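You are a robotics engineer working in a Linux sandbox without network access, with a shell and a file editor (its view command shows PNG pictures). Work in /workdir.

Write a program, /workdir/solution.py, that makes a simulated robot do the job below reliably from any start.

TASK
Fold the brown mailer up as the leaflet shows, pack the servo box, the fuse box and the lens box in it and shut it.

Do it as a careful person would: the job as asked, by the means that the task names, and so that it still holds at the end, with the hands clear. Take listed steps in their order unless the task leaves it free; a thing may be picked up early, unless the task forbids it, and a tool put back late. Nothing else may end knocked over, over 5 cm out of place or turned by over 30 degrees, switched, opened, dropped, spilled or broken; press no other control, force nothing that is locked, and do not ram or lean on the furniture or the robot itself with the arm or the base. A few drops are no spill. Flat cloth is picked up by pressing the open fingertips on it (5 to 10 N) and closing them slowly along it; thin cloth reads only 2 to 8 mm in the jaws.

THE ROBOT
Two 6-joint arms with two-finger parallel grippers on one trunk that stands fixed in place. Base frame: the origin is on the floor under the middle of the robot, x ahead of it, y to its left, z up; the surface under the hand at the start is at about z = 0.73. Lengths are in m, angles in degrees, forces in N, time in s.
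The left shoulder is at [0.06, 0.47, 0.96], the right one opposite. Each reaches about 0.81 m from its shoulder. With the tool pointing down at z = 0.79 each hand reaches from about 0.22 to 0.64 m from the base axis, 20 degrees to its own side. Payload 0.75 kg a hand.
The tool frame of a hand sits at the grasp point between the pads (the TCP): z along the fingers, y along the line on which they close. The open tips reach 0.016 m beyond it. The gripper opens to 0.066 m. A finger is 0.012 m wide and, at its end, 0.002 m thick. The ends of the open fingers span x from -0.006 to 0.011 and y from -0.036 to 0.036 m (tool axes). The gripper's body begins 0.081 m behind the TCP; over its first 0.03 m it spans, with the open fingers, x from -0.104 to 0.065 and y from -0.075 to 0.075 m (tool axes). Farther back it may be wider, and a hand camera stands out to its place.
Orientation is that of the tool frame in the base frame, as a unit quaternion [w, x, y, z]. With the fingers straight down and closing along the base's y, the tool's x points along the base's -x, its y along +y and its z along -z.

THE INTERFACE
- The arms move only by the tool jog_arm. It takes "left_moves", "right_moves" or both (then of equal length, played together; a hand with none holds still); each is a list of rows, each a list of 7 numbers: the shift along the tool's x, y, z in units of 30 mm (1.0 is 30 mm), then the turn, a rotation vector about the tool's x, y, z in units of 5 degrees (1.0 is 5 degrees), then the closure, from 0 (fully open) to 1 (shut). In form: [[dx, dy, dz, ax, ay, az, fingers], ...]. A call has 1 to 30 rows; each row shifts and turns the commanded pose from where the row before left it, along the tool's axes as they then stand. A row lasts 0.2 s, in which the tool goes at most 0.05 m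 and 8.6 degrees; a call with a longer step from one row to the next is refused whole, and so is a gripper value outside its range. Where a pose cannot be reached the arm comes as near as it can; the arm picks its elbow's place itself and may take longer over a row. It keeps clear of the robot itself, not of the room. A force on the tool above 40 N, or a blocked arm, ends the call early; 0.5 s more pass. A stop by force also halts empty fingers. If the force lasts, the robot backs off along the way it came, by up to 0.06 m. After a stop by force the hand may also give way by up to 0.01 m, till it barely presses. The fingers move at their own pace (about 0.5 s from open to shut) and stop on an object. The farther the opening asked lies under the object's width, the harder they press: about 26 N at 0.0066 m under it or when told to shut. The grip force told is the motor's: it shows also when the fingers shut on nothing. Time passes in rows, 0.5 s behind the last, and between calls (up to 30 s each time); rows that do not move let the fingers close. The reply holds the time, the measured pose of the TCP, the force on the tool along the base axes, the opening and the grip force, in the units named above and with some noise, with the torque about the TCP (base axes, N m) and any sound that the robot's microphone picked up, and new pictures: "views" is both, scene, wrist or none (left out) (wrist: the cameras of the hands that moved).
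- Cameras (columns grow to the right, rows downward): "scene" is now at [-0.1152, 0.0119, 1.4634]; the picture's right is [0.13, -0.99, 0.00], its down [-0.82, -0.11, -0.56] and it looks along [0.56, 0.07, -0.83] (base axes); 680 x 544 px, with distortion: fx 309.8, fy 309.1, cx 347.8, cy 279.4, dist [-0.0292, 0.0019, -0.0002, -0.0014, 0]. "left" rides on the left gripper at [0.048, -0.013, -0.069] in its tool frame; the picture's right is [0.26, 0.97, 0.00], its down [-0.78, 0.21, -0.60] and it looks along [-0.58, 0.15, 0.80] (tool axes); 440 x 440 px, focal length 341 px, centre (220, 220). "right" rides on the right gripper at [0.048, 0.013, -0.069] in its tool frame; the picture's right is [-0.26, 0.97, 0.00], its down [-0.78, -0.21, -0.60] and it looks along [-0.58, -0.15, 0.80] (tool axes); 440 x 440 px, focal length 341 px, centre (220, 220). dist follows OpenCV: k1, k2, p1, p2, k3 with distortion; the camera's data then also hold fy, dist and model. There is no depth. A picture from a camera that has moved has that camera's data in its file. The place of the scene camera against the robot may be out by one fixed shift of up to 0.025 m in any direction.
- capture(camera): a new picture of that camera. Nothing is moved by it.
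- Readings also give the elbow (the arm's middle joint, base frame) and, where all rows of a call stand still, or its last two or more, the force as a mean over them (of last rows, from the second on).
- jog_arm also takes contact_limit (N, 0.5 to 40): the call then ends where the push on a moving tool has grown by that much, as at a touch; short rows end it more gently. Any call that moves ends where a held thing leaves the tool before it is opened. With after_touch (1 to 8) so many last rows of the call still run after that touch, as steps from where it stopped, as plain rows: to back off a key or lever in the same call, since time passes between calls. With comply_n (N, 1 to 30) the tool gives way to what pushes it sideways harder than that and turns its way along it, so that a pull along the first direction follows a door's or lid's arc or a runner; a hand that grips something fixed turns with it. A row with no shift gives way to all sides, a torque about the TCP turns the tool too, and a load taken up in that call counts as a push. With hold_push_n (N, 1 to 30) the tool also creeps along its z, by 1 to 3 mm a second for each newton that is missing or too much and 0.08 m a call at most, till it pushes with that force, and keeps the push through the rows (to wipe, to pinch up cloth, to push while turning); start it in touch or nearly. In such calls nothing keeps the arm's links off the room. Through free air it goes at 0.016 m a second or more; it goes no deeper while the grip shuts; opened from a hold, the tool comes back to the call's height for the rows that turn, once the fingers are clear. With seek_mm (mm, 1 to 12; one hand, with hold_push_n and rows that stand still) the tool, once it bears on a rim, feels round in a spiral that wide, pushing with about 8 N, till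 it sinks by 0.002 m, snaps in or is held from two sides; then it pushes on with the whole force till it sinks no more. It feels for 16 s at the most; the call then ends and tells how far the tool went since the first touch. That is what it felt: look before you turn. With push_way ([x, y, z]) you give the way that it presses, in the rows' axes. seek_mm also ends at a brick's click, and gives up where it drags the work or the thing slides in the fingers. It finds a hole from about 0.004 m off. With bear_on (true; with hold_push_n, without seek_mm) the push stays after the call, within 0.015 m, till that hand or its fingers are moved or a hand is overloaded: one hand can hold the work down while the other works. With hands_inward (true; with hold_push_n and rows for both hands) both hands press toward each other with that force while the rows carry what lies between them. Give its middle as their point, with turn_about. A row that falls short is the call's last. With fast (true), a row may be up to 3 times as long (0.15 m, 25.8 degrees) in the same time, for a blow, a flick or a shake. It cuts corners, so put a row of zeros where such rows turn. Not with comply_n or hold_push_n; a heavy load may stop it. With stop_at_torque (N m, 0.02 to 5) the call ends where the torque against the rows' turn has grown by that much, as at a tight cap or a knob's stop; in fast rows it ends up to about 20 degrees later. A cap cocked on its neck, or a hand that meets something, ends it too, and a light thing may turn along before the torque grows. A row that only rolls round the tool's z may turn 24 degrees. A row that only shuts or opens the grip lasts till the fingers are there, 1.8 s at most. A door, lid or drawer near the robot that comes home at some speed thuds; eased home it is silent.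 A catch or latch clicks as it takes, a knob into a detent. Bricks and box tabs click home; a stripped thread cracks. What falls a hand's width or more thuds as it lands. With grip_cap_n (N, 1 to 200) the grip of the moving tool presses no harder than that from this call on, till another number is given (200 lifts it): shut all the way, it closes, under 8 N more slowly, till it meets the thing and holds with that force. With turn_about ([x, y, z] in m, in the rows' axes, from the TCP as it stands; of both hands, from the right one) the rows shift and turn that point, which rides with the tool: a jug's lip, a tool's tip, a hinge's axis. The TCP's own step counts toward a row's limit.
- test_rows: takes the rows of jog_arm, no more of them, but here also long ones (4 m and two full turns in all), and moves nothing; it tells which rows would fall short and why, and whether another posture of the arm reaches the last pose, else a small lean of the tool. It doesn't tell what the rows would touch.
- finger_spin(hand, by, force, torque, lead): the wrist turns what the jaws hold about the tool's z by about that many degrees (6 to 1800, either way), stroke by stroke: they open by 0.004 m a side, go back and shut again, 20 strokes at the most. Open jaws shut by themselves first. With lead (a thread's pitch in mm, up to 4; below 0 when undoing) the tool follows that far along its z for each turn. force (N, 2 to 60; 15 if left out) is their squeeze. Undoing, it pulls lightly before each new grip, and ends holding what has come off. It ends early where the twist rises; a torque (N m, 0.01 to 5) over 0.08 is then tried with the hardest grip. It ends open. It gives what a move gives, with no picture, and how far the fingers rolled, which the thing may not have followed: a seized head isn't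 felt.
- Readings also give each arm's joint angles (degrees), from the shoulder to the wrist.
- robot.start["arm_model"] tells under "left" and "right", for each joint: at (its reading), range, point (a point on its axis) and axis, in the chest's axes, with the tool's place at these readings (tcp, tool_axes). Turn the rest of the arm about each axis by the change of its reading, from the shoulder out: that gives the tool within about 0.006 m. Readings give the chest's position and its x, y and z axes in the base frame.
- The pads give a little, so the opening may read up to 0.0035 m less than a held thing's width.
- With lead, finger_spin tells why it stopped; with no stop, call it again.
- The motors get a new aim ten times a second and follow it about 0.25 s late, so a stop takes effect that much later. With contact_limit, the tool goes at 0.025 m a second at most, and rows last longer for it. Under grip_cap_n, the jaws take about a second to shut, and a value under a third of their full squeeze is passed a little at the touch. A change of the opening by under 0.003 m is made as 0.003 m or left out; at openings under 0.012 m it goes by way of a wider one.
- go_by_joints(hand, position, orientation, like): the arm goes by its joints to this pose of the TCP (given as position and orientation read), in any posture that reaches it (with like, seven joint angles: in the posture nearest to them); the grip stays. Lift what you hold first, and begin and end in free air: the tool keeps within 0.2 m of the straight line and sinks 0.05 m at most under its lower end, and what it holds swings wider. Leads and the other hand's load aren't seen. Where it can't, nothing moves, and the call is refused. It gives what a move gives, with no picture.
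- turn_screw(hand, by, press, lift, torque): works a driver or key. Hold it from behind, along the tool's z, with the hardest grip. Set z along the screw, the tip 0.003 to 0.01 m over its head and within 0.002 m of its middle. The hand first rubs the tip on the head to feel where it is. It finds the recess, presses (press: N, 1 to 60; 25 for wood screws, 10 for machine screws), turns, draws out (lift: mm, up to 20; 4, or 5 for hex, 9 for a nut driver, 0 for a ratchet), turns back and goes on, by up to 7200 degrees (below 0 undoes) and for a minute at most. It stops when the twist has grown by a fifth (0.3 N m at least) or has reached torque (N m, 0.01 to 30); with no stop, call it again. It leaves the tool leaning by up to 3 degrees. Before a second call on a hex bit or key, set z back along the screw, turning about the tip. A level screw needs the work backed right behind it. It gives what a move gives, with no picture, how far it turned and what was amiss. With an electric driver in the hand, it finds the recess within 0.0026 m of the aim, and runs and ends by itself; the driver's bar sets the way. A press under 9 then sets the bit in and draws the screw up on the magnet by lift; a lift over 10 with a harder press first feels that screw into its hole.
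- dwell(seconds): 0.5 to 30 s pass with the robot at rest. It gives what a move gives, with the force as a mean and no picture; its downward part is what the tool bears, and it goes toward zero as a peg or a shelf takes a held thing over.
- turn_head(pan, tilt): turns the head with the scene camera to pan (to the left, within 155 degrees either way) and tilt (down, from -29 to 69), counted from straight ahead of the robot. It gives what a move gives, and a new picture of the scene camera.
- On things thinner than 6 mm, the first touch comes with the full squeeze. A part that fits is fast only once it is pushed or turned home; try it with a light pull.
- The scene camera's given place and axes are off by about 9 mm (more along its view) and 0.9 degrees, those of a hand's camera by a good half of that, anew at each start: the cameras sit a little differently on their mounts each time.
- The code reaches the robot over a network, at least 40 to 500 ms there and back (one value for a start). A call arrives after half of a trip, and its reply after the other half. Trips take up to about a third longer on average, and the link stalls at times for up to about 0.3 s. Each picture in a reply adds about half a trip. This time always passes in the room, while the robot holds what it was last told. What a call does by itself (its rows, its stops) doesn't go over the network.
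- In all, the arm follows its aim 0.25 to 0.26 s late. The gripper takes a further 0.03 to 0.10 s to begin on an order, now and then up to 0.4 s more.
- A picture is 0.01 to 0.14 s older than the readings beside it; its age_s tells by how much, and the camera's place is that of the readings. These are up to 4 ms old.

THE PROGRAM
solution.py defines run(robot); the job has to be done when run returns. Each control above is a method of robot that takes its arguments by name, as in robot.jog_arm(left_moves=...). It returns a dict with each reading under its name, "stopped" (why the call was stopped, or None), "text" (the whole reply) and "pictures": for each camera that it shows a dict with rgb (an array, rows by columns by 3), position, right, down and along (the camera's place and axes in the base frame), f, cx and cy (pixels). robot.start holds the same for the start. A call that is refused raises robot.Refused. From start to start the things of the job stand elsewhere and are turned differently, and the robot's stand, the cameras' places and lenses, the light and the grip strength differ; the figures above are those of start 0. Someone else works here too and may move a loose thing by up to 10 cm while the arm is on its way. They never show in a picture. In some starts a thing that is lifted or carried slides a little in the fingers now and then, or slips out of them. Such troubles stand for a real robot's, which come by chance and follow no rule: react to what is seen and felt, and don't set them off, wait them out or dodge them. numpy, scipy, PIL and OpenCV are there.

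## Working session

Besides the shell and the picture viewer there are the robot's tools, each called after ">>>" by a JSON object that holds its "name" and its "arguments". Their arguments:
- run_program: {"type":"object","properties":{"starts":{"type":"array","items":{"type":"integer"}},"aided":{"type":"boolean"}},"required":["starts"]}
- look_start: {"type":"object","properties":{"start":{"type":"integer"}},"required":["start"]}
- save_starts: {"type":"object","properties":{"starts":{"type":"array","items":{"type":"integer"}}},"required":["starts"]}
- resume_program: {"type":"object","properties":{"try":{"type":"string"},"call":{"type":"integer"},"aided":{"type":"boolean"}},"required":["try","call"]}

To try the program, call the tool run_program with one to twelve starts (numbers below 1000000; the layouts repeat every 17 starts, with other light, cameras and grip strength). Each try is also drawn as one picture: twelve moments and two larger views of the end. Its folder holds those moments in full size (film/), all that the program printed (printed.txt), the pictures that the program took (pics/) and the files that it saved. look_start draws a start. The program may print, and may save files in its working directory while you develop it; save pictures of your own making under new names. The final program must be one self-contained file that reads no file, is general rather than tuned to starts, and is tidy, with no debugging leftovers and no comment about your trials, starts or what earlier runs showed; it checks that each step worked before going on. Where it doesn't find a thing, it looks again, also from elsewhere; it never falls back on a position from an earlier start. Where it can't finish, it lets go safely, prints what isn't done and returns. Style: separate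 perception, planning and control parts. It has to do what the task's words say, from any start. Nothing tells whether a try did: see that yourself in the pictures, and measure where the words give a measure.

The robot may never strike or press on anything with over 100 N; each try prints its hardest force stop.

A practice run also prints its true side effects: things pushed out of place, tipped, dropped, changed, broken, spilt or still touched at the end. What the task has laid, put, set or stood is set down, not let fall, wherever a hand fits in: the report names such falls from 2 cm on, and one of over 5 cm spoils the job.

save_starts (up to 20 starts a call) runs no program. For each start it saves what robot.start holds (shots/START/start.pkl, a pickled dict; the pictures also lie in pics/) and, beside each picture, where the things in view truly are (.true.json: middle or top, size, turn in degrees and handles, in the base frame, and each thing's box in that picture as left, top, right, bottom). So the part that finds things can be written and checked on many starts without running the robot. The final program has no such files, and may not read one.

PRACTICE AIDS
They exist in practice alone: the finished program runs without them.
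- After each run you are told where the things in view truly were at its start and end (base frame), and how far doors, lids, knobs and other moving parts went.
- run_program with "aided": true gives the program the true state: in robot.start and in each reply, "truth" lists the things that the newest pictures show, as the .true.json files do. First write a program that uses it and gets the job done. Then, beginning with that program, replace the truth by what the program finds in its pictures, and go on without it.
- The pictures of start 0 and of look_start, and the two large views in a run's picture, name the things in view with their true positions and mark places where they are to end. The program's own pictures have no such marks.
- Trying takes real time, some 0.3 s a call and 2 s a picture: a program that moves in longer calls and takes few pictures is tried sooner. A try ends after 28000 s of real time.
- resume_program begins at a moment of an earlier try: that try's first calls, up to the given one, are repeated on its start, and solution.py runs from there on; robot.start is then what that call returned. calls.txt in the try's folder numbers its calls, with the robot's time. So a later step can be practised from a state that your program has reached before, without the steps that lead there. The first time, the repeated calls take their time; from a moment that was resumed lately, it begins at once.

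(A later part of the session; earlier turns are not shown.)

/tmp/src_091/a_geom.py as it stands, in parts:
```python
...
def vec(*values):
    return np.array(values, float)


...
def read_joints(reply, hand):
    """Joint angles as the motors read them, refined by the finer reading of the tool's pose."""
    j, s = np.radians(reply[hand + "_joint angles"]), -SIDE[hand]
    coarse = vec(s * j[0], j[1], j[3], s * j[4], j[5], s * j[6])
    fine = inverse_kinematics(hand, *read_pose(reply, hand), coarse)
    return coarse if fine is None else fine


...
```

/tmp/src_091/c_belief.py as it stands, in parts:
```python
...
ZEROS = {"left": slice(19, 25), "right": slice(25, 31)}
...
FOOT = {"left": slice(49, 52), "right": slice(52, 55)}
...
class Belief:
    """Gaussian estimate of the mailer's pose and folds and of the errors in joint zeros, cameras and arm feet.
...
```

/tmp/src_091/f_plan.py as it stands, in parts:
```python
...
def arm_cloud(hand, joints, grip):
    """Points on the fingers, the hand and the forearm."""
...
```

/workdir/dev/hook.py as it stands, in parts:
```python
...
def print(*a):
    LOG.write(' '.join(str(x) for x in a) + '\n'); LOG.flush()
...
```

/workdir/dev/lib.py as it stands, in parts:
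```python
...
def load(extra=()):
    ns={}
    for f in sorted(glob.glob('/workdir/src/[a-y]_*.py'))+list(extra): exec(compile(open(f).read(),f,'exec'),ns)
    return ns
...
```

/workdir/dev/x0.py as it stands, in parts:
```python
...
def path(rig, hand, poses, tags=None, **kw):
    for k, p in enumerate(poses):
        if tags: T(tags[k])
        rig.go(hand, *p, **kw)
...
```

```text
start 3: the program ran to its end; ended at 1583 s after 709 calls; force stops 3, the hardest at 40 N; side effects: none; picture: runs/091_start3/film.png
truly, at the start (base frame, m): brown mailer middle [0.277, 0.036, 0.731], turned -106.0 degrees; servo box middle [0.373, -0.202, 0.739], turned -158.0 degrees; brown mailer inside top [0.281, 0.035, 0.733], turned -106.0 degrees; fuse box middle [0.292, 0.298, 0.739], turned -170.0 degrees; lens box middle [0.476, 0.29, 0.739], turned 120.0 degrees; brown mailer left inner wall middle [0.329, 0.217, 0.731], turned to 0.0 degrees (shut 90.0, open 0.0); brown mailer left wall top middle [0.32, 0.186, 0.731], turned to 0.0 degrees (shut 90.0, open 0.0); brown mailer left outer wall middle [0.311, 0.155, 0.731], turned to -0.0 degrees (shut 90.0, open 0.0); brown mailer left back ear middle [0.39, 0.124, 0.731], turned to 0.0 degrees (shut 90.0, open 0.0); measuring glass middle [0.355, 0.43, 0.763], turned -70.0 degrees; brown mailer left front ear middle [0.227, 0.17, 0.731], turned to -0.0 degrees (shut 90.0, open 0.0); brown mailer right outer wall middle [0.243, -0.082, 0.731], turned to -0.0 degrees (shut 90.0, open 0.0); brown mailer right back ear middle [0.327, -0.097, 0.731], turned to 0.0 degrees (shut 90.0, open 0.0); brown mailer left lid wing middle [0.47, 0.089, 0.731], turned to 0.0 degrees (shut 90.0, open 0.0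); glass cradle middle [0.46, 0.435, 0.742], turned -90.0 degrees; brown mailer back wall middle [0.36, 0.013, 0.731], turned to -0.0 degrees (shut 90.0, open 0.0)
truly, at the end (base frame, m): brown mailer middle [0.386, -0.017, 0.731], turned -88.0 degrees; servo box middle [0.312, -0.236, 0.739], turned -180.0 degrees; brown mailer inside top [0.39, -0.017, 0.733], turned -88.0 degrees; fuse box middle [0.292, 0.298, 0.739], turned -170.0 degrees; lens box middle [0.475, 0.301, 0.739], turned 0.0 degrees; measuring glass middle [0.355, 0.43, 0.763], turned -70.0 degrees; hopper cover middle [0.25, 0.495, 0.742], turned -90.0 degrees; glass cradle middle [0.46, 0.435, 0.742], turned -90.0 degrees; clamp knob middle [0.23, 0.615, 0.741], turned -90.0 degrees; swing arm middle [0.309, 0.612, 0.741], turned -96.0 degrees; brown mailer right inner wall middle [0.392, -0.204, 0.741], turned to 18.3 degrees (shut 90.0, open 0.0); brown mailer right wall top middle [0.391, -0.173, 0.732], turned to -0.3 degrees (shut 90.0, open 0.0); stand base middle [0.44, 0.605, 0.741], turned -90.0 degrees; brown mailer left wall top middle [0.382, 0.113, 0.78], turned to 54.3 degrees (shut 90.0, open 0.0); brown mailer right front ear middle [0.353, -0.105, 0.763], turned to 98.5 degrees (shut 90.0, open 0.0); brown mailer right outer wall middle [0.39, -0.14, 0.732], turned to 0.1 degrees (shut 90.0, open 0.0)
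truly, parts that move: brown mailer left inner wall turns from 90 (shut) to 0 (open) degrees: 0 at the start, 0 to 112.1 on the way, 61.4 at the end; brown mailer left wall top turns from 90 (shut) to 0 (open) degrees: 0 at the start, -0.4 to 98.2 on the way, 54.3 at the end; brown mailer left outer wall turns from 90 (shut) to 0 (open) degrees: -0 at the start, -0.7 to 91.3 on the way, 49.8 at the end; brown mailer left back ear turns from 90 (shut) to 0 (open) degrees: 0 at the start, -1.2 to 150.1 on the way, 91 at the end; brown mailer left front ear turns from 90 (shut) to 0 (open) degrees: -0 at the start, -4.5 to 163.6 on the way, 97.6 at the end; brown mailer right outer wall turns from 90 (shut) to 0 (open) degrees: -0 at the start, -2.2 to 2.5 on the way, 0.1 at the end; brown mailer right back ear turns from 90 (shut) to 0 (open) degrees: 0 at the start, -4.7 to 147.5 on the way, 87.7 at the end; brown mailer left lid wing turns from 90 (shut) to 0 (open) degrees: 0 at the start, -23.3 to 41.2 on the way, 1.5 at the end
STOPPED in fold and lock one side wall: could not lock the left wall

start 5: the program ran to its end; ended at 1680 s after 773 calls; force stops 0; side effects: none; picture: runs/091_start5/film.png
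truly, at the start (base frame, m): brown mailer middle [0.323, 0.058, 0.731], turned -111.0 degrees; servo box middle [0.375, -0.202, 0.739], turned 12.0 degrees; brown mailer inside top [0.326, 0.056, 0.733], turned -111.0 degrees; fuse box middle [0.525, 0.35, 0.739], turned 27.0 degrees; lens box middle [0.577, 0.161, 0.739], turned -147.0 degrees; measuring glass middle [0.405, 0.43, 0.763], turned -70.0 degrees; brown mailer left inner wall middle [0.39, 0.233, 0.731], turned to 0.0 degrees (shut 90.0, open 0.0); glass cradle middle [0.51, 0.435, 0.742], turned -90.0 degrees; brown mailer left wall top middle [0.378, 0.203, 0.731], turned to 0.0 degrees (shut 90.0, open 0.0); brown mailer right outer wall middle [0.279, -0.057, 0.731], turned to -0.0 degrees (shut 90.0, open 0.0); brown mailer left outer wall middle [0.367, 0.172, 0.731], turned to -0.0 degrees (shut 90.0, open 0.0); brown mailer right wall top middle [0.267, -0.088, 0.731], turned to 0.0 degrees (shut 90.0, open 0.0); brown mailer right front ear middle [0.202, -0.019, 0.731], turned to -0.0 degrees (shut 90.0, open 0.0); brown mailer left back ear middle [0.443, 0.134, 0.731], turned to 0.0 degrees (shut 90.0, open 0.0); brown mailer right inner wall middle [0.255, -0.118, 0.731], turned to 0.0 degrees (shut 90.0, open 0.0); brown mailer right back ear middle [0.36, -0.08, 0.731], turned to 0.0 degrees (shut 90.0, open 0.0)
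truly, at the end (base frame, m): brown mailer middle [0.375, 0.013, 0.732], turned -92.0 degrees; measuring glass middle [0.405, 0.43, 0.763], turned -70.0 degrees; hopper cover middle [0.3, 0.495, 0.742], turned -90.0 degrees; clamp knob middle [0.28, 0.615, 0.741], turned -90.0 degrees; swing arm middle [0.359, 0.612, 0.741], turned -96.0 degrees; glass cradle middle [0.51, 0.435, 0.742], turned -90.0 degrees; brown mailer left wall top middle [0.378, 0.103, 0.791], turned to 86.0 degrees (shut 90.0, open 0.0); brown mailer left outer wall middle [0.378, 0.106, 0.761], turned to 89.5 degrees (shut 90.0, open 0.0); stand base middle [0.49, 0.605, 0.741], turned -90.0 degrees; brown mailer left inner wall middle [0.377, 0.099, 0.762], turned to 93.3 degrees (shut 90.0, open 0.0); brown mailer right wall top middle [0.372, -0.077, 0.79], turned to 95.0 degrees (shut 90.0, open 0.0); brown mailer left lid wing middle [0.378, 0.09, 0.767], turned to 102.8 degrees (shut 90.0, open 0.0); brown mailer right outer wall middle [0.372, -0.081, 0.761], turned to 89.6 degrees (shut 90.0, open 0.0); brown mailer right inner wall middle [0.372, -0.074, 0.761], turned to 85.2 degrees (shut 90.0, open 0.0); brown mailer front wall middle [0.318, 0.015, 0.761], turned to 89.5 degrees (shut 90.0, open 0.0); brown mailer lid middle [0.376, 0.013, 0.788], turned to 91.5 degrees (shut 90.0, open 0.0)
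truly, parts that move: brown mailer left inner wall turns from 90 (shut) to 0 (open) degrees: 0 at the start, 0 to 109.7 on the way, 93.3 at the end; brown mailer left wall top turns from 90 (shut) to 0 (open) degrees: 0 at the start, -1.5 to 97.9 on the way, 86 at the end; brown mailer right outer wall turns from 90 (shut) to 0 (open) degrees: -0 at the start, -2.1 to 90.6 on the way, 89.6 at the end; brown mailer left outer wall turns from 90 (shut) to 0 (open) degrees: -0 at the start, -0.1 to 90.6 on the way, 89.5 at the end; brown mailer right wall top turns from 90 (shut) to 0 (open) degrees: 0 at the start, -1.5 to 98.2 on the way, 95 at the end; brown mailer right front ear turns from 90 (shut) to 0 (open) degrees: -0 at the start, -6.2 to 162 on the way, 89.5 at the end; brown mailer left back ear turns from 90 (shut) to 0 (open) degrees: 0 at the start, -1.2 to 148.3 on the way, 89.5 at the end; brown mailer right inner wall turns from 90 (shut) to 0 (open) degrees: 0 at the start, 0 to 108.1 on the way, 85.2 at the end
DONE

start 7: the program ran to its end; ended at 1991 s after 840 calls; force stops 0; side effects: none; picture: runs/091_start7/film.png
truly, at the start (base frame, m): brown mailer middle [0.347, -0.014, 0.731], turned -53.0 degrees; servo box middle [0.503, -0.252, 0.739], turned 179.0 degrees; brown mailer inside top [0.35, -0.012, 0.733], turned -53.0 degrees; fuse box middle [0.31, 0.279, 0.739], turned 149.0 degrees; lens box middle [0.314, 0.212, 0.739], turned -167.0 degrees; brown mailer left back ear middle [0.346, 0.129, 0.731], turned to 0.0 degrees (shut 90.0, open 0.0); brown mailer left wall top middle [0.254, 0.111, 0.731], turned to 0.0 degrees (shut 90.0, open 0.0); brown mailer left outer wall middle [0.273, 0.085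, 0.731], turned to -0.0 degrees (shut 90.0, open 0.0); brown mailer left inner wall middle [0.234, 0.137, 0.731], turned to 0.0 degrees (shut 90.0, open 0.0); brown mailer left lid wing middle [0.422, 0.172, 0.731], turned to 0.0 degrees (shut 90.0, open 0.0); brown mailer front wall middle [0.278, -0.065, 0.731], turned to 0.0 degrees (shut 90.0, open 0.0); brown mailer back wall middle [0.416, 0.038, 0.731], turned to -0.0 degrees (shut 90.0, open 0.0); measuring glass middle [0.405, 0.33, 0.763], turned -70.0 degrees; brown mailer left front ear middle [0.21, 0.027, 0.731], turned to -0.0 degrees (shut 90.0, open 0.0); brown mailer lid middle [0.483, 0.088, 0.731], turned to -0.0 degrees (shut 90.0, open 0.0); brown mailer right front ear middle [0.348, -0.157, 0.731], turned to -0.0 degrees (shut 90.0, open 0.0)
truly, at the end (base frame, m): brown mailer middle [0.378, -0.067, 0.731], turned -97.0 degrees; servo box middle [0.383, -0.106, 0.742], turned -7.0 degrees; brown mailer inside top [0.382, -0.067, 0.733], turned -97.0 degrees; fuse box middle [0.407, -0.044, 0.742], turned 83.0 degrees; lens box middle [0.366, -0.041, 0.742], turned 84.0 degrees; hopper cover middle [0.3, 0.395, 0.742], turned -90.0 degrees; clamp knob middle [0.28, 0.515, 0.741], turned -90.0 degrees; measuring glass middle [0.405, 0.33, 0.763], turned -70.0 degrees; swing arm middle [0.359, 0.512, 0.741], turned -96.0 degrees; brown mailer right wall top middle [0.367, -0.156, 0.791], turned to 85.6 degrees (shut 90.0, open 0.0); brown mailer right outer wall middle [0.367, -0.16, 0.761], turned to 89.5 degrees (shut 90.0, open 0.0); stand base middle [0.49, 0.505, 0.741], turned -90.0 degrees; brown mailer right inner wall middle [0.368, -0.153, 0.762], turned to 93.7 degrees (shut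 90.0, open 0.0); glass cradle middle [0.51, 0.335, 0.742], turned -90.0 degrees; brown mailer right lid wing middle [0.369, -0.144, 0.767], turned to 102.8 degrees (shut 90.0, open 0.0); brown mailer right back ear middle [0.398, -0.16, 0.759], turned to 89.5 degrees (shut 90.0, open 0.0)
truly, parts that move: brown mailer left back ear turns from 90 (shut) to 0 (open) degrees: 0 at the start, -4.6 to 148.5 on the way, 89.5 at the end; brown mailer left wall top turns from 90 (shut) to 0 (open) degrees: 0 at the start, -0.6 to 98.2 on the way, 88 at the end; brown mailer left outer wall turns from 90 (shut) to 0 (open) degrees: -0 at the start, -3 to 90.6 on the way, 89.5 at the end; brown mailer left inner wall turns from 90 (shut) to 0 (open) degrees: 0 at the start, 0 to 108.1 on the way, 91.3 at the end; brown mailer left lid wing turns from 90 (shut) to 0 (open) degrees: 0 at the start, 0 to 172 on the way, 102.5 at the end; brown mailer front wall turns from 90 (shut) to 0 (open) degrees: 0 at the start, 0 to 138.2 on the way, 89.4 at the end; brown mailer back wall turns from 90 (shut) to 0 (open) degrees: -0 at the start, -0.1 to 137.8 on the way, 91 at the end; brown mailer left front ear turns from 90 (shut) to 0 (open) degrees: -0 at the start, -4.8 to 161.2 on the way, 89.5 at the end
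DONE

start 8: the program ran to its end; ended at 1871 s after 823 calls; force stops 0; side effects: none; picture: runs/091_start8/film.png
truly, at the start (base frame, m): brown mailer middle [0.274, 0.084, 0.731], turned -102.0 degrees; servo box middle [0.353, -0.118, 0.739], turned 12.0 degrees; brown mailer inside top [0.278, 0.083, 0.733], turned -102.0 degrees; fuse box middle [0.417, 0.324, 0.739], turned -114.0 degrees; lens box middle [0.312, 0.39, 0.739], turned 62.0 degrees; brown mailer right outer wall middle [0.25, -0.037, 0.731], turned to -0.0 degrees (shut 90.0, open 0.0); brown mailer right back ear middle [0.334, -0.046, 0.731], turned to 0.0 degrees (shut 90.0, open 0.0); brown mailer back wall middle [0.359, 0.066, 0.731], turned to -0.0 degrees (shut 90.0, open 0.0); brown mailer right wall top middle [0.243, -0.069, 0.731], turned to 0.0 degrees (shut 90.0, open 0.0); brown mailer right inner wall middle [0.236, -0.101, 0.731], turned to 0.0 degrees (shut 90.0, open 0.0); brown mailer right lid wing middle [0.421, -0.053, 0.731], turned to 0.0 degrees (shut 90.0, open 0.0); brown mailer lid middle [0.441, 0.049, 0.731], turned to -0.0 degrees (shut 90.0, open 0.0); brown mailer left outer wall middle [0.299, 0.204, 0.731], turned to -0.0 degrees (shut 90.0, open 0.0); brown mailer left back ear middle [0.381, 0.179, 0.731], turned to 0.0 degrees (shut 90.0, open 0.0); measuring glass middle [0.305, 0.48, 0.763], turned -70.0 degrees; brown mailer left front ear middle [0.215, 0.213, 0.731], turned to -0.0 degrees (shut 90.0, open 0.0)
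truly, at the end (base frame, m): measuring glass middle [0.305, 0.48, 0.763], turned -70.0 degrees; glass cradle middle [0.41, 0.485, 0.742], turned -90.0 degrees; swing arm middle [0.259, 0.662, 0.741], turned -96.0 degrees; stand base middle [0.39, 0.655, 0.741], turned -90.0 degrees; brown mailer left wall top middle [0.394, 0.098, 0.791], turned to 82.8 degrees (shut 90.0, open 0.0); brown mailer right wall top middle [0.384, -0.082, 0.79], turned to 93.4 degrees (shut 90.0, open 0.0); brown mailer left outer wall middle [0.394, 0.102, 0.761], turned to 89.6 degrees (shut 90.0, open 0.0); brown mailer left inner wall middle [0.394, 0.094, 0.762], turned to 96.4 degrees (shut 90.0, open 0.0); brown mailer right outer wall middle [0.384, -0.085, 0.761], turned to 89.5 degrees (shut 90.0, open 0.0); brown mailer left lid wing middle [0.394, 0.085, 0.767], turned to 102.8 degrees (shut 90.0, open 0.0); brown mailer right inner wall middle [0.385, -0.078, 0.761], turned to 85.9 degrees (shut 90.0, open 0.0); parcel tape roll middle [0.63, 0.34, 0.754], turned 90.0 degrees; chalk box middle [0.57, -0.182, 0.742], turned -86.0 degrees; bean stand leaflet middle [0.599, 0.655, 0.863], turned -90.0 degrees; brown mailer front wall middle [0.333, 0.011, 0.761], turned to 89.3 degrees (shut 90.0, open 0.0); brown mailer lid middle [0.39, 0.008, 0.788], turned to 91.3 degrees (shut 90.0, open 0.0)
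truly, parts that move: brown mailer right outer wall turns from 90 (shut) to 0 (open) degrees: -0 at the start, -8 to 90.6 on the way, 89.5 at the end; brown mailer right back ear turns from 90 (shut) to 0 (open) degrees: 0 at the start, -1.6 to 146.8 on the way, 89.5 at the end; brown mailer back wall turns from 90 (shut) to 0 (open) degrees: -0 at the start, -0.1 to 135.6 on the way, 91.1 at the end; brown mailer right wall top turns from 90 (shut) to 0 (open) degrees: 0 at the start, -1.2 to 98 on the way, 93.4 at the end; brown mailer right inner wall turns from 90 (shut) to 0 (open) degrees: 0 at the start, 0 to 109.9 on the way, 85.9 at the end; brown mailer right lid wing turns from 90 (shut) to 0 (open) degrees: 0 at the start, 0 to 172 on the way, 102.8 at the end; brown mailer lid turns from 90 (shut) to 0 (open) degrees: -0 at the start, -2 to 91.4 on the way, 91.3 at the end; brown mailer left outer wall turns from 90 (shut) to 0 (open) degrees: -0 at the start, -0.1 to 90.5 on the way, 89.6 at the end
DONE

start 10: the program ran to its end; ended at 1916 s after 773 calls; force stops 0; side effects: none; picture: runs/091_start10/film.png
truly, at the start (base frame, m): brown mailer middle [0.318, 0.015, 0.731], turned -116.0 degrees; servo box middle [0.341, -0.228, 0.739], turned 113.0 degrees; brown mailer inside top [0.321, 0.014, 0.733], turned -116.0 degrees; fuse box middle [0.52, 0.158, 0.739], turned 13.0 degrees; lens box middle [0.235, 0.292, 0.739], turned -89.0 degrees; brown mailer left inner wall middle [0.399, 0.185, 0.731], turned to 0.0 degrees (shut 90.0, open 0.0); brown mailer left wall top middle [0.385, 0.156, 0.731], turned to 0.0 degrees (shut 90.0, open 0.0); brown mailer left outer wall middle [0.371, 0.126, 0.731], turned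 to -0.0 degrees (shut 90.0, open 0.0); brown mailer left front ear middle [0.291, 0.156, 0.731], turned to -0.0 degrees (shut 90.0, open 0.0); measuring glass middle [0.355, 0.38, 0.763], turned -70.0 degrees; brown mailer left back ear middle [0.444, 0.082, 0.731], turned to 0.0 degrees (shut 90.0, open 0.0); brown mailer front wall middle [0.24, 0.053, 0.731], turned to 0.0 degrees (shut 90.0, open 0.0); glass cradle middle [0.46, 0.385, 0.742], turned -90.0 degrees; brown mailer right outer wall middle [0.264, -0.095, 0.731], turned to -0.0 degrees (shut 90.0, open 0.0); brown mailer right wall top middle [0.25, -0.125, 0.731], turned to 0.0 degrees (shut 90.0, open 0.0); brown mailer back wall middle [0.395, -0.022, 0.731], turned to -0.0 degrees (shut 90.0, open 0.0)
truly, at the end (base frame, m): brown mailer middle [0.396, -0.015, 0.732], turned -88.0 degrees; servo box middle [0.4, -0.055, 0.742], turned -178.0 degrees; brown mailer inside top [0.4, -0.015, 0.733], turned -88.0 degrees; fuse box middle [0.42, 0.005, 0.742], turned 90.0 degrees; lens box middle [0.378, 0.002, 0.742], turned -89.0 degrees; measuring glass middle [0.355, 0.38, 0.763], turned -70.0 degrees; hopper cover middle [0.25, 0.445, 0.742], turned -90.0 degrees; clamp knob middle [0.23, 0.565, 0.741], turned -90.0 degrees; swing arm middle [0.309, 0.562, 0.741], turned -96.0 degrees; glass cradle middle [0.46, 0.385, 0.742], turned -90.0 degrees; stand base middle [0.44, 0.555, 0.741], turned -90.0 degrees; brown mailer right wall top middle [0.398, -0.105, 0.791], turned to 85.0 degrees (shut 90.0, open 0.0); brown mailer right outer wall middle [0.398, -0.109, 0.761], turned to 89.5 degrees (shut 90.0, open 0.0); brown mailer right inner wall middle [0.398, -0.102, 0.762], turned to 94.3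 degrees (shut 90.0, open 0.0); stopper rod middle [0.358, 0.74, 0.806], turned -90.0 degrees; brown mailer left wall top middle [0.393, 0.075, 0.79], turned to 95.0 degrees (shut 90.0, open 0.0)
truly, parts that move: brown mailer left inner wall turns from 90 (shut) to 0 (open) degrees: 0 at the start, 0 to 110.6 on the way, 85.2 at the end; brown mailer left wall top turns from 90 (shut) to 0 (open) degrees: 0 at the start, -1.2 to 98.2 on the way, 95 at the end; brown mailer left outer wall turns from 90 (shut) to 0 (open) degrees: -0 at the start, -4.1 to 90.6 on the way, 89.6 at the end; brown mailer left front ear turns from 90 (shut) to 0 (open) degrees: -0 at the start, -2.9 to 160 on the way, 89.5 at the end; brown mailer left back ear turns from 90 (shut) to 0 (open) degrees: 0 at the start, -3.7 to 147.4 on the way, 89.5 at the end; brown mailer front wall turns from 90 (shut) to 0 (open) degrees: 0 at the start, 0 to 136.9 on the way, 89.3 at the end; brown mailer right outer wall turns from 90 (shut) to 0 (open) degrees: -0 at the start, -0.5 to 90.6 on the way, 89.5 at the end; brown mailer right wall top turns from 90 (shut) to 0 (open) degrees: 0 at the start, -1.5 to 98.3 on the way, 85 at the end
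DONE

start 12: the program ran to its end; ended at 1871 s after 770 calls; force stops 0; side effects: bs glass was pushed out of place; picture: runs/091_start12/film.png
truly, at the start (base frame, m): brown mailer middle [0.286, -0.045, 0.731], turned -78.0 degrees; servo box middle [0.477, -0.236, 0.739], turned 81.0 degrees; brown mailer inside top [0.29, -0.045, 0.733], turned -78.0 degrees; fuse box middle [0.238, 0.276, 0.739], turned 42.0 degrees; lens box middle [0.391, 0.171, 0.739], turned -156.0 degrees; brown mailer left back ear middle [0.346, 0.084, 0.731], turned to 0.0 degrees (shut 90.0, open 0.0); brown mailer left inner wall middle [0.248, 0.139, 0.731], turned to 0.0 degrees (shut 90.0, open 0.0); measuring glass middle [0.355, 0.38, 0.763], turned -70.0 degrees; brown mailer left lid wing middle [0.433, 0.09, 0.731], turned to 0.0 degrees (shut 90.0, open 0.0); brown mailer right outer wall middle [0.311, -0.166, 0.731], turned to -0.0 degrees (shut 90.0, open 0.0); brown mailer left wall top middle [0.255, 0.107, 0.731], turned to 0.0 degrees (shut 90.0, open 0.0); brown mailer right back ear middle [0.392, -0.141, 0.731], turned to 0.0 degrees (shut 90.0, open 0.0); brown mailer right wall top middle [0.317, -0.198, 0.731], turned to 0.0 degrees (shut 90.0, open 0.0); brown mailer left outer wall middle [0.261, 0.075, 0.731], turned to -0.0 degrees (shut 90.0, open 0.0); brown mailer back wall middle [0.37, -0.028, 0.731], turned to -0.0 degrees (shut 90.0, open 0.0); brown mailer right inner wall middle [0.324, -0.23, 0.731], turned to 0.0 degrees (shut 90.0, open 0.0)
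truly, at the end (base frame, m): brown mailer middle [0.384, -0.013, 0.731], turned -88.0 degrees; servo box middle [0.391, -0.045, 0.742], turned -177.0 degrees; brown mailer inside top [0.388, -0.013, 0.733], turned -88.0 degrees; fuse box middle [0.404, 0.015, 0.742], turned -90.0 degrees; lens box middle [0.365, 0.012, 0.742], turned -88.0 degrees; measuring glass middle [0.349, 0.439, 0.763], turned -72.0 degrees; hopper cover middle [0.25, 0.445, 0.742], turned -90.0 degrees; clamp knob middle [0.23, 0.565, 0.741], turned -90.0 degrees; swing arm middle [0.309, 0.562, 0.741], turned -96.0 degrees; glass cradle middle [0.46, 0.385, 0.742], turned -90.0 degrees; stand base middle [0.44, 0.555, 0.741], turned -90.0 degrees; brown mailer right wall top middle [0.387, -0.104, 0.791], turned to 85.8 degrees (shut 90.0, open 0.0); brown mailer right outer wall middle [0.387, -0.107, 0.761], turned to 89.5 degrees (shut 90.0, open 0.0); brown mailer right inner wall middle [0.386, -0.1, 0.762], turned to 93.5 degrees (shut 90.0, open 0.0); brown mailer left wall top middle [0.381, 0.077, 0.791], turned to 86.2 degrees (shut 90.0, open 0.0); brown mailer right lid wing middle [0.387, -0.091, 0.767], turned to 102.8 degrees (shut 90.0, open 0.0)
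truly, parts that move: brown mailer left back ear turns from 90 (shut) to 0 (open) degrees: 0 at the start, -3.2 to 146.5 on the way, 89.5 at the end; brown mailer left inner wall turns from 90 (shut) to 0 (open) degrees: 0 at the start, 0 to 109.6 on the way, 93.1 at the end; brown mailer left lid wing turns from 90 (shut) to 0 (open) degrees: 0 at the start, 0 to 172 on the way, 102.8 at the end; brown mailer right outer wall turns from 90 (shut) to 0 (open) degrees: -0 at the start, -0.3 to 90.6 on the way, 89.5 at the end; brown mailer left wall top turns from 90 (shut) to 0 (open) degrees: 0 at the start, -0.8 to 98.2 on the way, 86.2 at the end; brown mailer right back ear turns from 90 (shut) to 0 (open) degrees: 0 at the start, -1.2 to 147.2 on the way, 89.5 at the end; brown mailer right wall top turns from 90 (shut) to 0 (open) degrees: 0 at the start, -0.4 to 98.5 on the way, 85.8 at the end; brown mailer left outer wall turns from 90 (shut) to 0 (open) degrees: -0 at the start, -3 to 90.6 on the way, 89.5 at the end
DONE

start 13: the program ran to its end; ended at 1684 s after 751 calls; force stops 0; side effects: bs glass tipped; bs glass was pushed out of place; picture: runs/091_start13/film.png
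truly, at the start (base frame, m): brown mailer middle [0.256, 0.061, 0.731], turned -86.0 degrees; servo box middle [0.302, -0.264, 0.739], turned -111.0 degrees; brown mailer inside top [0.26, 0.061, 0.733], turned -86.0 degrees; fuse box middle [0.25, 0.341, 0.739], turned 63.0 degrees; lens box middle [0.479, 0.257, 0.739], turned -28.0 degrees; brown mailer right outer wall middle [0.264, -0.062, 0.731], turned to -0.0 degrees (shut 90.0, open 0.0); brown mailer right wall top middle [0.266, -0.095, 0.731], turned to 0.0 degrees (shut 90.0, open 0.0); brown mailer right back ear middle [0.348, -0.048, 0.731], turned to 0.0 degrees (shut 90.0, open 0.0); brown mailer right inner wall middle [0.268, -0.127, 0.731], turned to 0.0 degrees (shut 90.0, open 0.0); brown mailer back wall middle [0.342, 0.066, 0.731], turned to -0.0 degrees (shut 90.0, open 0.0); brown mailer right lid wing middle [0.434, -0.032, 0.731], turned to 0.0 degrees (shut 90.0, open 0.0); brown mailer left back ear middle [0.334, 0.181, 0.731], turned to 0.0 degrees (shut 90.0, open 0.0); brown mailer lid middle [0.426, 0.072, 0.731], turned to -0.0 degrees (shut 90.0, open 0.0); measuring glass middle [0.355, 0.38, 0.763], turned -70.0 degrees; brown mailer left inner wall middle [0.244, 0.249, 0.731], turned to 0.0 degrees (shut 90.0, open 0.0); brown mailer left wall top middle [0.246, 0.216, 0.731], turned to 0.0 degrees (shut 90.0, open 0.0)
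truly, at the end (base frame, m): brown mailer middle [0.387, -0.007, 0.732], turned -90.0 degrees; servo box middle [0.392, -0.045, 0.742], turned 1.0 degrees; brown mailer inside top [0.391, -0.007, 0.733], turned -90.0 degrees; fuse box middle [0.413, 0.015, 0.742], turned -91.0 degrees; lens box middle [0.367, 0.013, 0.742], turned 90.0 degrees; hopper cover middle [0.25, 0.445, 0.742], turned -90.0 degrees; measuring glass middle [0.379, 0.376, 0.756], turned -149.0 degrees; clamp knob middle [0.23, 0.565, 0.741], turned -90.0 degrees; swing arm middle [0.309, 0.562, 0.741], turned -96.0 degrees; glass cradle middle [0.46, 0.385, 0.742], turned -90.0 degrees; stand base middle [0.44, 0.555, 0.741], turned -90.0 degrees; brown mailer right wall top middle [0.387, -0.097, 0.791], turned to 88.7 degrees (shut 90.0, open 0.0); brown mailer right outer wall middle [0.387, -0.101, 0.761], turned to 89.5 degrees (shut 90.0, open 0.0); brown mailer left wall top middle [0.387, 0.083, 0.79], turned to 94.9 degrees (shut 90.0, open 0.0); brown mailer right inner wall middle [0.387, -0.093, 0.762], turned to 90.6 degrees (shut 90.0, open 0.0); stopper rod middle [0.358, 0.74, 0.806], turned -90.0 degrees
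truly, parts that move: brown mailer right outer wall turns from 90 (shut) to 0 (open) degrees: -0 at the start, -0.2 to 90.5 on the way, 89.5 at the end; brown mailer right wall top turns from 90 (shut) to 0 (open) degrees: 0 at the start, -0.6 to 98.1 on the way, 88.7 at the end; brown mailer right back ear turns from 90 (shut) to 0 (open) degrees: 0 at the start, -1.2 to 144.4 on the way, 89.5 at the end; brown mailer right inner wall turns from 90 (shut) to 0 (open) degrees: 0 at the start, 0 to 111.4 on the way, 90.6 at the end; brown mailer back wall turns from 90 (shut) to 0 (open) degrees: -0 at the start, -0.1 to 137.1 on the way, 91 at the end; brown mailer right lid wing turns from 90 (shut) to 0 (open) degrees: 0 at the start, -22.8 to 172 on the way, 102.8 at the end; brown mailer left back ear turns from 90 (shut) to 0 (open) degrees: 0 at the start, -3.7 to 147.5 on the way, 89.5 at the end; brown mailer lid turns from 90 (shut) to 0 (open) degrees: -0 at the start, -1.6 to 91.5 on the way, 91.4 at the end
DONE

start 14: the program ran to its end; ended at 1918 s after 784 calls; force stops 0; side effects: none; picture: runs/091_start14/film.png
truly, at the start (base frame, m): brown mailer middle [0.32, 0.096, 0.731], turned -120.0 degrees; servo box middle [0.301, -0.168, 0.739], turned -28.0 degrees; brown mailer inside top [0.324, 0.094, 0.733], turned -120.0 degrees; fuse box middle [0.288, 0.327, 0.739], turned 176.0 degrees; lens box middle [0.375, 0.372, 0.739], turned 64.0 degrees; measuring glass middle [0.405, 0.48, 0.763], turned -70.0 degrees; brown mailer right outer wall middle [0.258, -0.01, 0.731], turned to -0.0 degrees (shut 90.0, open 0.0); brown mailer right wall top middle [0.241, -0.039, 0.731], turned to 0.0 degrees (shut 90.0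, open 0.0); brown mailer right back ear middle [0.335, -0.046, 0.731], turned to 0.0 degrees (shut 90.0, open 0.0); brown mailer left front ear middle [0.305, 0.238, 0.731], turned to -0.0 degrees (shut 90.0, open 0.0); brown mailer right inner wall middle [0.225, -0.067, 0.731], turned to 0.0 degrees (shut 90.0, open 0.0); brown mailer left inner wall middle [0.415, 0.258, 0.731], turned to 0.0 degrees (shut 90.0, open 0.0); brown mailer left wall top middle [0.399, 0.23, 0.731], turned to 0.0 degrees (shut 90.0, open 0.0); brown mailer back wall middle [0.395, 0.052, 0.731], turned to -0.0 degrees (shut 90.0, open 0.0); brown mailer left outer wall middle [0.382, 0.202, 0.731], turned to -0.0 degrees (shut 90.0, open 0.0); brown mailer right lid wing middle [0.416, -0.08, 0.731], turned to 0.0 degrees (shut 90.0, open 0.0)
truly, at the end (base frame, m): measuring glass middle [0.405, 0.48, 0.763], turned -70.0 degrees; hopper cover middle [0.3, 0.545, 0.742], turned -90.0 degrees; glass cradle middle [0.51, 0.485, 0.742], turned -90.0 degrees; clamp knob middle [0.28, 0.665, 0.741], turned -90.0 degrees; swing arm middle [0.359, 0.662, 0.741], turned -96.0 degrees; brown mailer left wall top middle [0.374, 0.098, 0.791], turned to 82.2 degrees (shut 90.0, open 0.0); brown mailer right wall top middle [0.379, -0.082, 0.79], turned to 94.9 degrees (shut 90.0, open 0.0); brown mailer left outer wall middle [0.373, 0.102, 0.761], turned to 89.6 degrees (shut 90.0, open 0.0); brown mailer left inner wall middle [0.374, 0.094, 0.762], turned to 97.0 degrees (shut 90.0, open 0.0); brown mailer right outer wall middle [0.379, -0.085, 0.761], turned to 89.6 degrees (shut 90.0, open 0.0); brown mailer left lid wing middle [0.375, 0.085, 0.767], turned to 102.8 degrees (shut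 90.0, open 0.0); brown mailer left back ear middle [0.405, 0.099, 0.759], turned to 89.5 degrees (shut 90.0, open 0.0); brown mailer right inner wall middle [0.379, -0.078, 0.761], turned to 84.6 degrees (shut 90.0, open 0.0); stand base middle [0.49, 0.655, 0.741], turned -90.0 degrees; brown mailer lid middle [0.377, 0.008, 0.788], turned to 91.5 degrees (shut 90.0, open 0.0); brown mailer front wall middle [0.32, 0.006, 0.761], turned to 89.5 degrees (shut 90.0, open 0.0)
truly, parts that move: brown mailer right outer wall turns from 90 (shut) to 0 (open) degrees: -0 at the start, -2.3 to 90.6 on the way, 89.6 at the end; brown mailer right wall top turns from 90 (shut) to 0 (open) degrees: 0 at the start, -0.7 to 98.4 on the way, 94.9 at the end; brown mailer right back ear turns from 90 (shut) to 0 (open) degrees: 0 at the start, -4.4 to 149.8 on the way, 89.5 at the end; brown mailer left front ear turns from 90 (shut) to 0 (open) degrees: -0 at the start, -6.8 to 160.8 on the way, 89.5 at the end; brown mailer right inner wall turns from 90 (shut) to 0 (open) degrees: 0 at the start, 0 to 110.7 on the way, 84.6 at the end; brown mailer left inner wall turns from 90 (shut) to 0 (open) degrees: 0 at the start, 0 to 110.3 on the way, 97 at the end; brown mailer left wall top turns from 90 (shut) to 0 (open) degrees: 0 at the start, -0.7 to 98 on the way, 82.2 at the end; brown mailer back wall turns from 90 (shut) to 0 (open) degrees: -0 at the start, -0.1 to 137.6 on the way, 90.9 at the end
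DONE

start 16: the program ran to its end; ended at 1733 s after 794 calls; force stops 0; side effects: bs glass tipped; bs glass was pushed out of place; picture: runs/091_start16/film.png
truly, at the start (base frame, m): brown mailer middle [0.257, 0.007, 0.731], turned -92.0 degrees; servo box middle [0.429, -0.212, 0.739], turned -114.0 degrees; brown mailer inside top [0.261, 0.007, 0.733], turned -92.0 degrees; fuse box middle [0.345, 0.297, 0.739], turned -47.0 degrees; lens box middle [0.426, 0.232, 0.739], turned 159.0 degrees; measuring glass middle [0.355, 0.38, 0.763], turned -70.0 degrees; brown mailer left inner wall middle [0.265, 0.195, 0.731], turned to 0.0 degrees (shut 90.0, open 0.0); brown mailer left wall top middle [0.263, 0.163, 0.731], turned to 0.0 degrees (shut 90.0, open 0.0); brown mailer left back ear middle [0.346, 0.118, 0.731], turned to 0.0 degrees (shut 90.0, open 0.0); brown mailer left outer wall middle [0.262, 0.13, 0.731], turned to -0.0 degrees (shut 90.0, open 0.0); brown mailer right outer wall middle [0.251, -0.116, 0.731], turned to -0.0 degrees (shut 90.0, open 0.0); brown mailer right back ear middle [0.336, -0.111, 0.731], turned to 0.0 degrees (shut 90.0, open 0.0); brown mailer back wall middle [0.343, 0.003, 0.731], turned to -0.0 degrees (shut 90.0, open 0.0); brown mailer right wall top middle [0.25, -0.149, 0.731], turned to 0.0 degrees (shut 90.0, open 0.0); glass cradle middle [0.46, 0.385, 0.742], turned -90.0 degrees; brown mailer left lid wing middle [0.432, 0.103, 0.731], turned to 0.0 degrees (shut 90.0, open 0.0)
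truly, at the end (base frame, m): brown mailer middle [0.379, -0.014, 0.732], turned -93.0 degrees; servo box middle [0.385, -0.055, 0.742], turned 178.0 degrees; brown mailer inside top [0.383, -0.014, 0.733], turned -93.0 degrees; fuse box middle [0.406, 0.005, 0.742], turned -95.0 degrees; lens box middle [0.364, 0.007, 0.742], turned -93.0 degrees; hopper cover middle [0.25, 0.445, 0.742], turned -90.0 degrees; measuring glass middle [0.374, 0.382, 0.756], turned -154.0 degrees; clamp knob middle [0.23, 0.565, 0.741], turned -90.0 degrees; swing arm middle [0.309, 0.562, 0.741], turned -96.0 degrees; glass cradle middle [0.46, 0.385, 0.742], turned -90.0 degrees; stand base middle [0.44, 0.555, 0.741], turned -90.0 degrees; brown mailer right wall top middle [0.375, -0.104, 0.791], turned to 81.7 degrees (shut 90.0, open 0.0); brown mailer right outer wall middle [0.375, -0.107, 0.761], turned to 89.6 degrees (shut 90.0, open 0.0); brown mailer right inner wall middle [0.375, -0.1, 0.762], turned to 97.5 degrees (shut 90.0, open 0.0); brown mailer right lid wing middle [0.376, -0.091, 0.767], turned to 102.7 degrees (shut 90.0, open 0.0); brown mailer right back ear middle [0.406, -0.106, 0.759], turned to 89.5 degrees (shut 90.0, open 0.0)
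truly, parts that move: brown mailer left inner wall turns from 90 (shut) to 0 (open) degrees: 0 at the start, 0 to 110.1 on the way, 85 at the end; brown mailer left wall top turns from 90 (shut) to 0 (open) degrees: 0 at the start, -0.2 to 98.7 on the way, 95 at the end; brown mailer left back ear turns from 90 (shut) to 0 (open) degrees: 0 at the start, -4.3 to 147 on the way, 89.5 at the end; brown mailer left outer wall turns from 90 (shut) to 0 (open) degrees: -0 at the start, -1.6 to 90.6 on the way, 89.6 at the end; brown mailer right outer wall turns from 90 (shut) to 0 (open) degrees: -0 at the start, -0.2 to 90.6 on the way, 89.6 at the end; brown mailer right back ear turns from 90 (shut) to 0 (open) degrees: 0 at the start, -1.2 to 146.2 on the way, 89.5 at the end; brown mailer back wall turns from 90 (shut) to 0 (open) degrees: -0 at the start, -0.1 to 137.6 on the way, 90.9 at the end; brown mailer right wall top turns from 90 (shut) to 0 (open) degrees: 0 at the start, -0.3 to 97.9 on the way, 81.7 at the end
DONE
```

```bash
cd /workdir; cat > dev/moved.py <<'X'
import sys,pickle,glob,numpy as np
sys.path.insert(0,'/workdir/dev')
for r in sys.argv[1:]:
    d=sorted(glob.glob('/workdir/runs/'+r))[0]; L=pickle.load(open(d+'/log.pkl','rb')); last={}; when={}
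    for e in L:
        for n in e['seen']:
            if 'mailer' in n or 'box' in n and n.split()[0] in('servo','fuse','lens') or 'pivot' in e['truth'][n]: continue
            c=np.array(e['truth'][n]['centre'])
            if n in last and np.linalg.norm(c-last[n])>0.002: print(d[-11:],n,when[n],'->',e['n'],e['tag'],last[n],c)
            last[n]=c; when[n]=e['n']
X
python3 dev/moved.py 091_start{0,1,2,3,5,7,8,10,12,13,14,16} | cut -c1-170 | head -30; for r in 0 1 2 3 5 7 8 10 12 13 14 16; do echo "-- $r"; grep -E '^(While)' runs/091_start$r/log.txt | cut -c1-150 | head -8; done
```

```text
-- 0
-- 1
While trying to lock the right wall: a joint of the left arm is at its end.
-- 2
While trying to lock the right wall: the wall's tabs have not caught.
While trying to lock the right wall: the wall's tabs have not caught.
While trying to lock the right wall: the wall's tabs have not caught.
While trying to lock the right wall: the wall's tabs have not caught.
While trying to lock the right wall: the wall's tabs have not caught.
-- 3
While trying to lock the left wall: the wall's tabs have not caught.
While trying to lock the left wall: the wall's tabs have not caught.
While trying to lock the left wall: a move was cut short (stopped in row 3 (left hand): the force on the tool passed its limit at 40 N (the readings a
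While trying to lock the left wall: a move was cut short (stopped in row 3 (left hand): the force on the tool passed its limit at 40 N (the readings a
While trying to lock the left wall: a move was cut short (stopped in row 4 (left hand): the force on the tool passed its limit at 40 N (the readings a
-- 5
-- 7
While trying to lock the right wall: a joint of the left arm is at its end.
-- 8
-- 10
-- 12
-- 13
-- 14
-- 16Traceback (most recent call last):
  File "/workdir/dev/moved.py", line 8, in <module>
    c=np.array(e['truth'][n]['centre'])
               ~~~~~~~~~~~~~^^^^^^^^^^
KeyError: 'centre'
```

```bash
cd /workdir; sed -i "s/or 'pivot' in e\['truth'\]\[n\]: continue/or 'pivot' in e['truth'][n] or 'centre' not in e['truth'][n]: continue/" dev/moved.py; python3 dev/moved.py 091_start{0,1,2,3,5,7,8,10,12,13,14,16} | cut -c1-170 | head -30; python3 - <<'X'
import json
for t in json.load(open('/workdir/shots/12/pics/000_scene.true.json'))['things']:
    if 'mailer' not in t['name'] or 'leaflet' in t['name']: print(t['name'],t.get('centre',t.get('top')),t.get('size'),t.get('yaw'))
X
```

```text
091_start12 measuring glass 508 -> 576 lock_side/let_go/travel [0.355 0.38  0.763] [0.349 0.439 0.763]
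091_start13 measuring glass 479 -> 548 lock_side/let_go/travel [0.355 0.38  0.763] [0.379 0.376 0.756]
091_start16 measuring glass 518 -> 587 lock_side/let_go/travel [0.355 0.38  0.763] [0.374 0.382 0.756]
servo box [0.477, -0.236, 0.739] [0.058, 0.036, 0.018] 81.0
fuse box [0.238, 0.276, 0.739] [0.05, 0.034, 0.018] 42.0
lens box [0.391, 0.171, 0.739] [0.044, 0.036, 0.018] -156.0
measuring glass [0.355, 0.38, 0.763] [0.058, 0.058, 0.066] -70.0
```

```bash
cd /workdir; cat > dev/leftmost.py <<'X'
"""For each call: how near the hand model (at the end of the call) and its commanded way come to the measuring glass."""
import sys; sys.path.insert(0,'/workdir/dev')
from lib import *
for r in sys.argv[1:]:
    d=sorted(glob.glob('/workdir/runs/'+r))[0]; L=pickle.load(open(d+'/log.pkl','rb')); b=Belief(); g=None; out={}
    for e in L:
        if g is None and 'measuring glass' in e['truth']: g=vec(*e['truth']['measuring glass']['centre'])
        if g is None or e['name']!='jog_arm': continue
        b.x=e['x']; q=read_joints(e['reply'],'left')+b.x[ZEROS['left']]; P=arm_cloud('left',q,0)+b.x[FOOT['left']]
        gap=np.hypot(np.maximum(np.linalg.norm(P[:,:2]-g[:2],axis=1)-0.029,0),np.maximum(P[:,2]-0.796,0)).min()
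        if gap<0.025: k=e['tag']; out[k]=min(out.get(k,(9,)),(round(gap*1000),e['n']))
    print(d[-11:],out)
X
python3 dev/leftmost.py 091_start{0,1,2,3,5,7,8,10,12,13,14,16} | cut -c1-400; dev/L 091_start13 480 530 150 | grep -E 'lift_wall|retire' | head -24
```

```text
/091_start0 {}
/091_start1 {'lift_wall/approach/travel': (9,), 'lift/lift_wall/approach': (9,)}
/091_start2 {}
/091_start3 {'lift_wall/approach/travel': (9,)}
/091_start5 {'lift_wall/approach/travel': (9,)}
/091_start7 {'lift_wall/approach/travel': (9,), 'lift/lift_wall/approach': (9,)}
/091_start8 {'pack/park/transfer': (9,), 'park/transfer/land': (9,), 'park/transfer/grip': (9,)}
091_start10 {'lift_wall/approach/travel': (9,), 'lift/lift_wall/approach': (9,)}
091_start12 {'lift_wall/approach/travel': (9,), 'lift/lift_wall/approach': (9,)}
091_start13 {'lift_wall/approach/travel': (9,), 'lift/lift_wall/approach': (9,), 'lock_side/lift/lift_wall': (9,), 'transfer/pick/land': (9,), 'transfer/pick/grip': (9,)}
091_start14 {'transfer/pick/land': (9,), 'transfer/pick/grip': (9,)}
091_start16 {'lift_wall/approach/travel': (9,), 'lift/lift_wall/approach': (9,)}
#480 lift/lift_wall/approach l:-3,227,13 e1,-4,4 F0,-1,2 w39.9/0 | M379,-9,0 f=88 b=88 li=16 rfe=90 rbe=90 ro=90 rt=90 ri=90
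#481 lock_side/lift/lift_wall l:-4,218,5 e-0,6,-0 F-6,7,5 w40.1/1 | M379,-9,0 f=88 b=88 li=16 rfe=90 rbe=90 ro=90 rt=90 ri=90
#482 lift/lift_wall/push_wall l:-2,215,5 e2,10,-2 F-3,12,-3 w40.1/1 | M380,-12,-1 f=88 b=88 li=16 rfe=90 rbe=90 ro=90 rt=90 ri=91
#483 lift/lift_wall/push_wall l:0,203,24 e4,10,2 F-5,11,2 w40.3/1 | M381,-13,-1 f=88 b=88 lt=3 li=35 rfe=90 rbe=90 ro=90 rt=90 ri=90
#484 lift/lift_wall/push_wall l:1,202,26 e13,12,5 F4,12,4 w40.1/0 | M381,-13,-1 f=88 b=88 lt=3 li=37 rfe=90 rbe=90 ro=90 rt=90 ri=90
#485 lift/lift_wall/push_wall l:1,201,28 e20,16,8 F7,12,6 w39.5/0 | M381,-13,-1 f=88 b=88 lt=3 li=39 rfe=90 rbe=90 ro=90 rt=90 ri=90
#486 lift/lift_wall/push_wall l:-2,202,20 e17,19,4 F-2,21,14 w39.9/0 | M381,-16,0 f=88 b=88 li=33 rfe=90 rbe=90 ro=90 rt=90 ri=90
#487 lift/lift_wall/push_wall l:-2,204,14 e17,23,1 F-4,23,12 w39.9/0 | M382,-18,0 f=88 b=88 li=27 rfe=90 rbe=90 ro=90 rt=90 ri=90
#488 lift/lift_wall/push_wall l:-4,186,36 e16,11,9 F3,9,4 w39.3/0 | M381,-18,0 f=88 b=88 lt=6 li=47 rfe=90 rbe=90 ro=90 rt=90 ri=90
#489 lift/lift_wall/push_wall l:-22,167,41 e-2,-2,2 F3,1,-5 w39.9/0 | M381,-18,1 f=88 b=88 lfe=96 lo=14 lt=9 li=38 rfe=90 rbe=90 ro=90 rt=90 ri=90
#490 lift/lift_wall/push_wall l:-23,156,56 e-3,-1,-1 F-1,3,-5 w39.9/0 | M381,-18,0 f=88 b=88 lfe=96 lo=26 lt=9 li=38 rfe=90 rbe=90 ro=90 rt=90 ri=90
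#491 lift/lift_wall/push_wall l:-23,141,71 e-3,-1,-1 F-0,2,-5 w39.9/0 | M381,-18,0 f=88 b=88 lfe=96 lbe=88 lo=40 lt=9 li=38 rfe=90 rbe=90 ro=90 rt=90 
#492 lift/lift_wall/push_wall l:-24,112,85 e-4,-1,1 F-2,4,-1 w39.9/0 | M381,-18,0 f=88 b=88 lfe=96 lo=62 lt=8 li=35 rfe=90 rbe=90 ro=90 rt=90 ri=90
#493 lift/lift_wall/push_wall l:-23,82,86 e-3,0,0 F-5,5,3 w39.9/0 | M381,-18,0 f=88 b=88 lfe=96 lo=83 lt=7 li=33 rfe=90 rbe=90 ro=90 rt=90 ri=90
#494 lift/lift_wall/push_wall l:-24,102,87 e-4,-3,0 F6,-5,-4 w39.9/0 | M381,-18,0 f=88 b=88 lfe=96 lo=73 lt=4 li=28 rfe=90 rbe=90 ro=90 rt=90 ri=90
#495 lift/lift_wall/push_wall l:-22,126,84 e-2,-1,2 F6,-4,-4 w39.9/0 | M381,-18,0 f=88 b=88 lfe=96 lo=59 lt=3 li=25 rfe=90 rbe=90 ro=90 rt=90 ri=90
#496 lift/lift_wall/push_wall l:-22,145,74 e-2,-0,1 F1,-2,3 w39.9/0 | M382,-18,0 f=88 b=88 lfe=96 lo=47 lt=2 li=23 rfe=90 rbe=90 ro=90 rt=90 ri=90
#497 lift/lift_wall/push_wall l:-21,161,59 e-1,-1,1 F1,-0,3 w39.9/0 | M382,-18,0 f=88 b=88 lfe=96 lo=39 li=22 rfe=90 rbe=90 ro=90 rt=90 ri=90
#498 lift/lift_wall/retire l:-21,191,108 e-1,1,1 F5,-3,-4 w39.9/0 | M382,-18,0 f=88 b=88 li=22 rfe=90 rbe=90 ro=90 rt=90 ri=90
#501 LOOK lift/lift_wall/measure left 3.6s dP4.0,1.6,0.2 lt=-0~3 li=24~3 
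```

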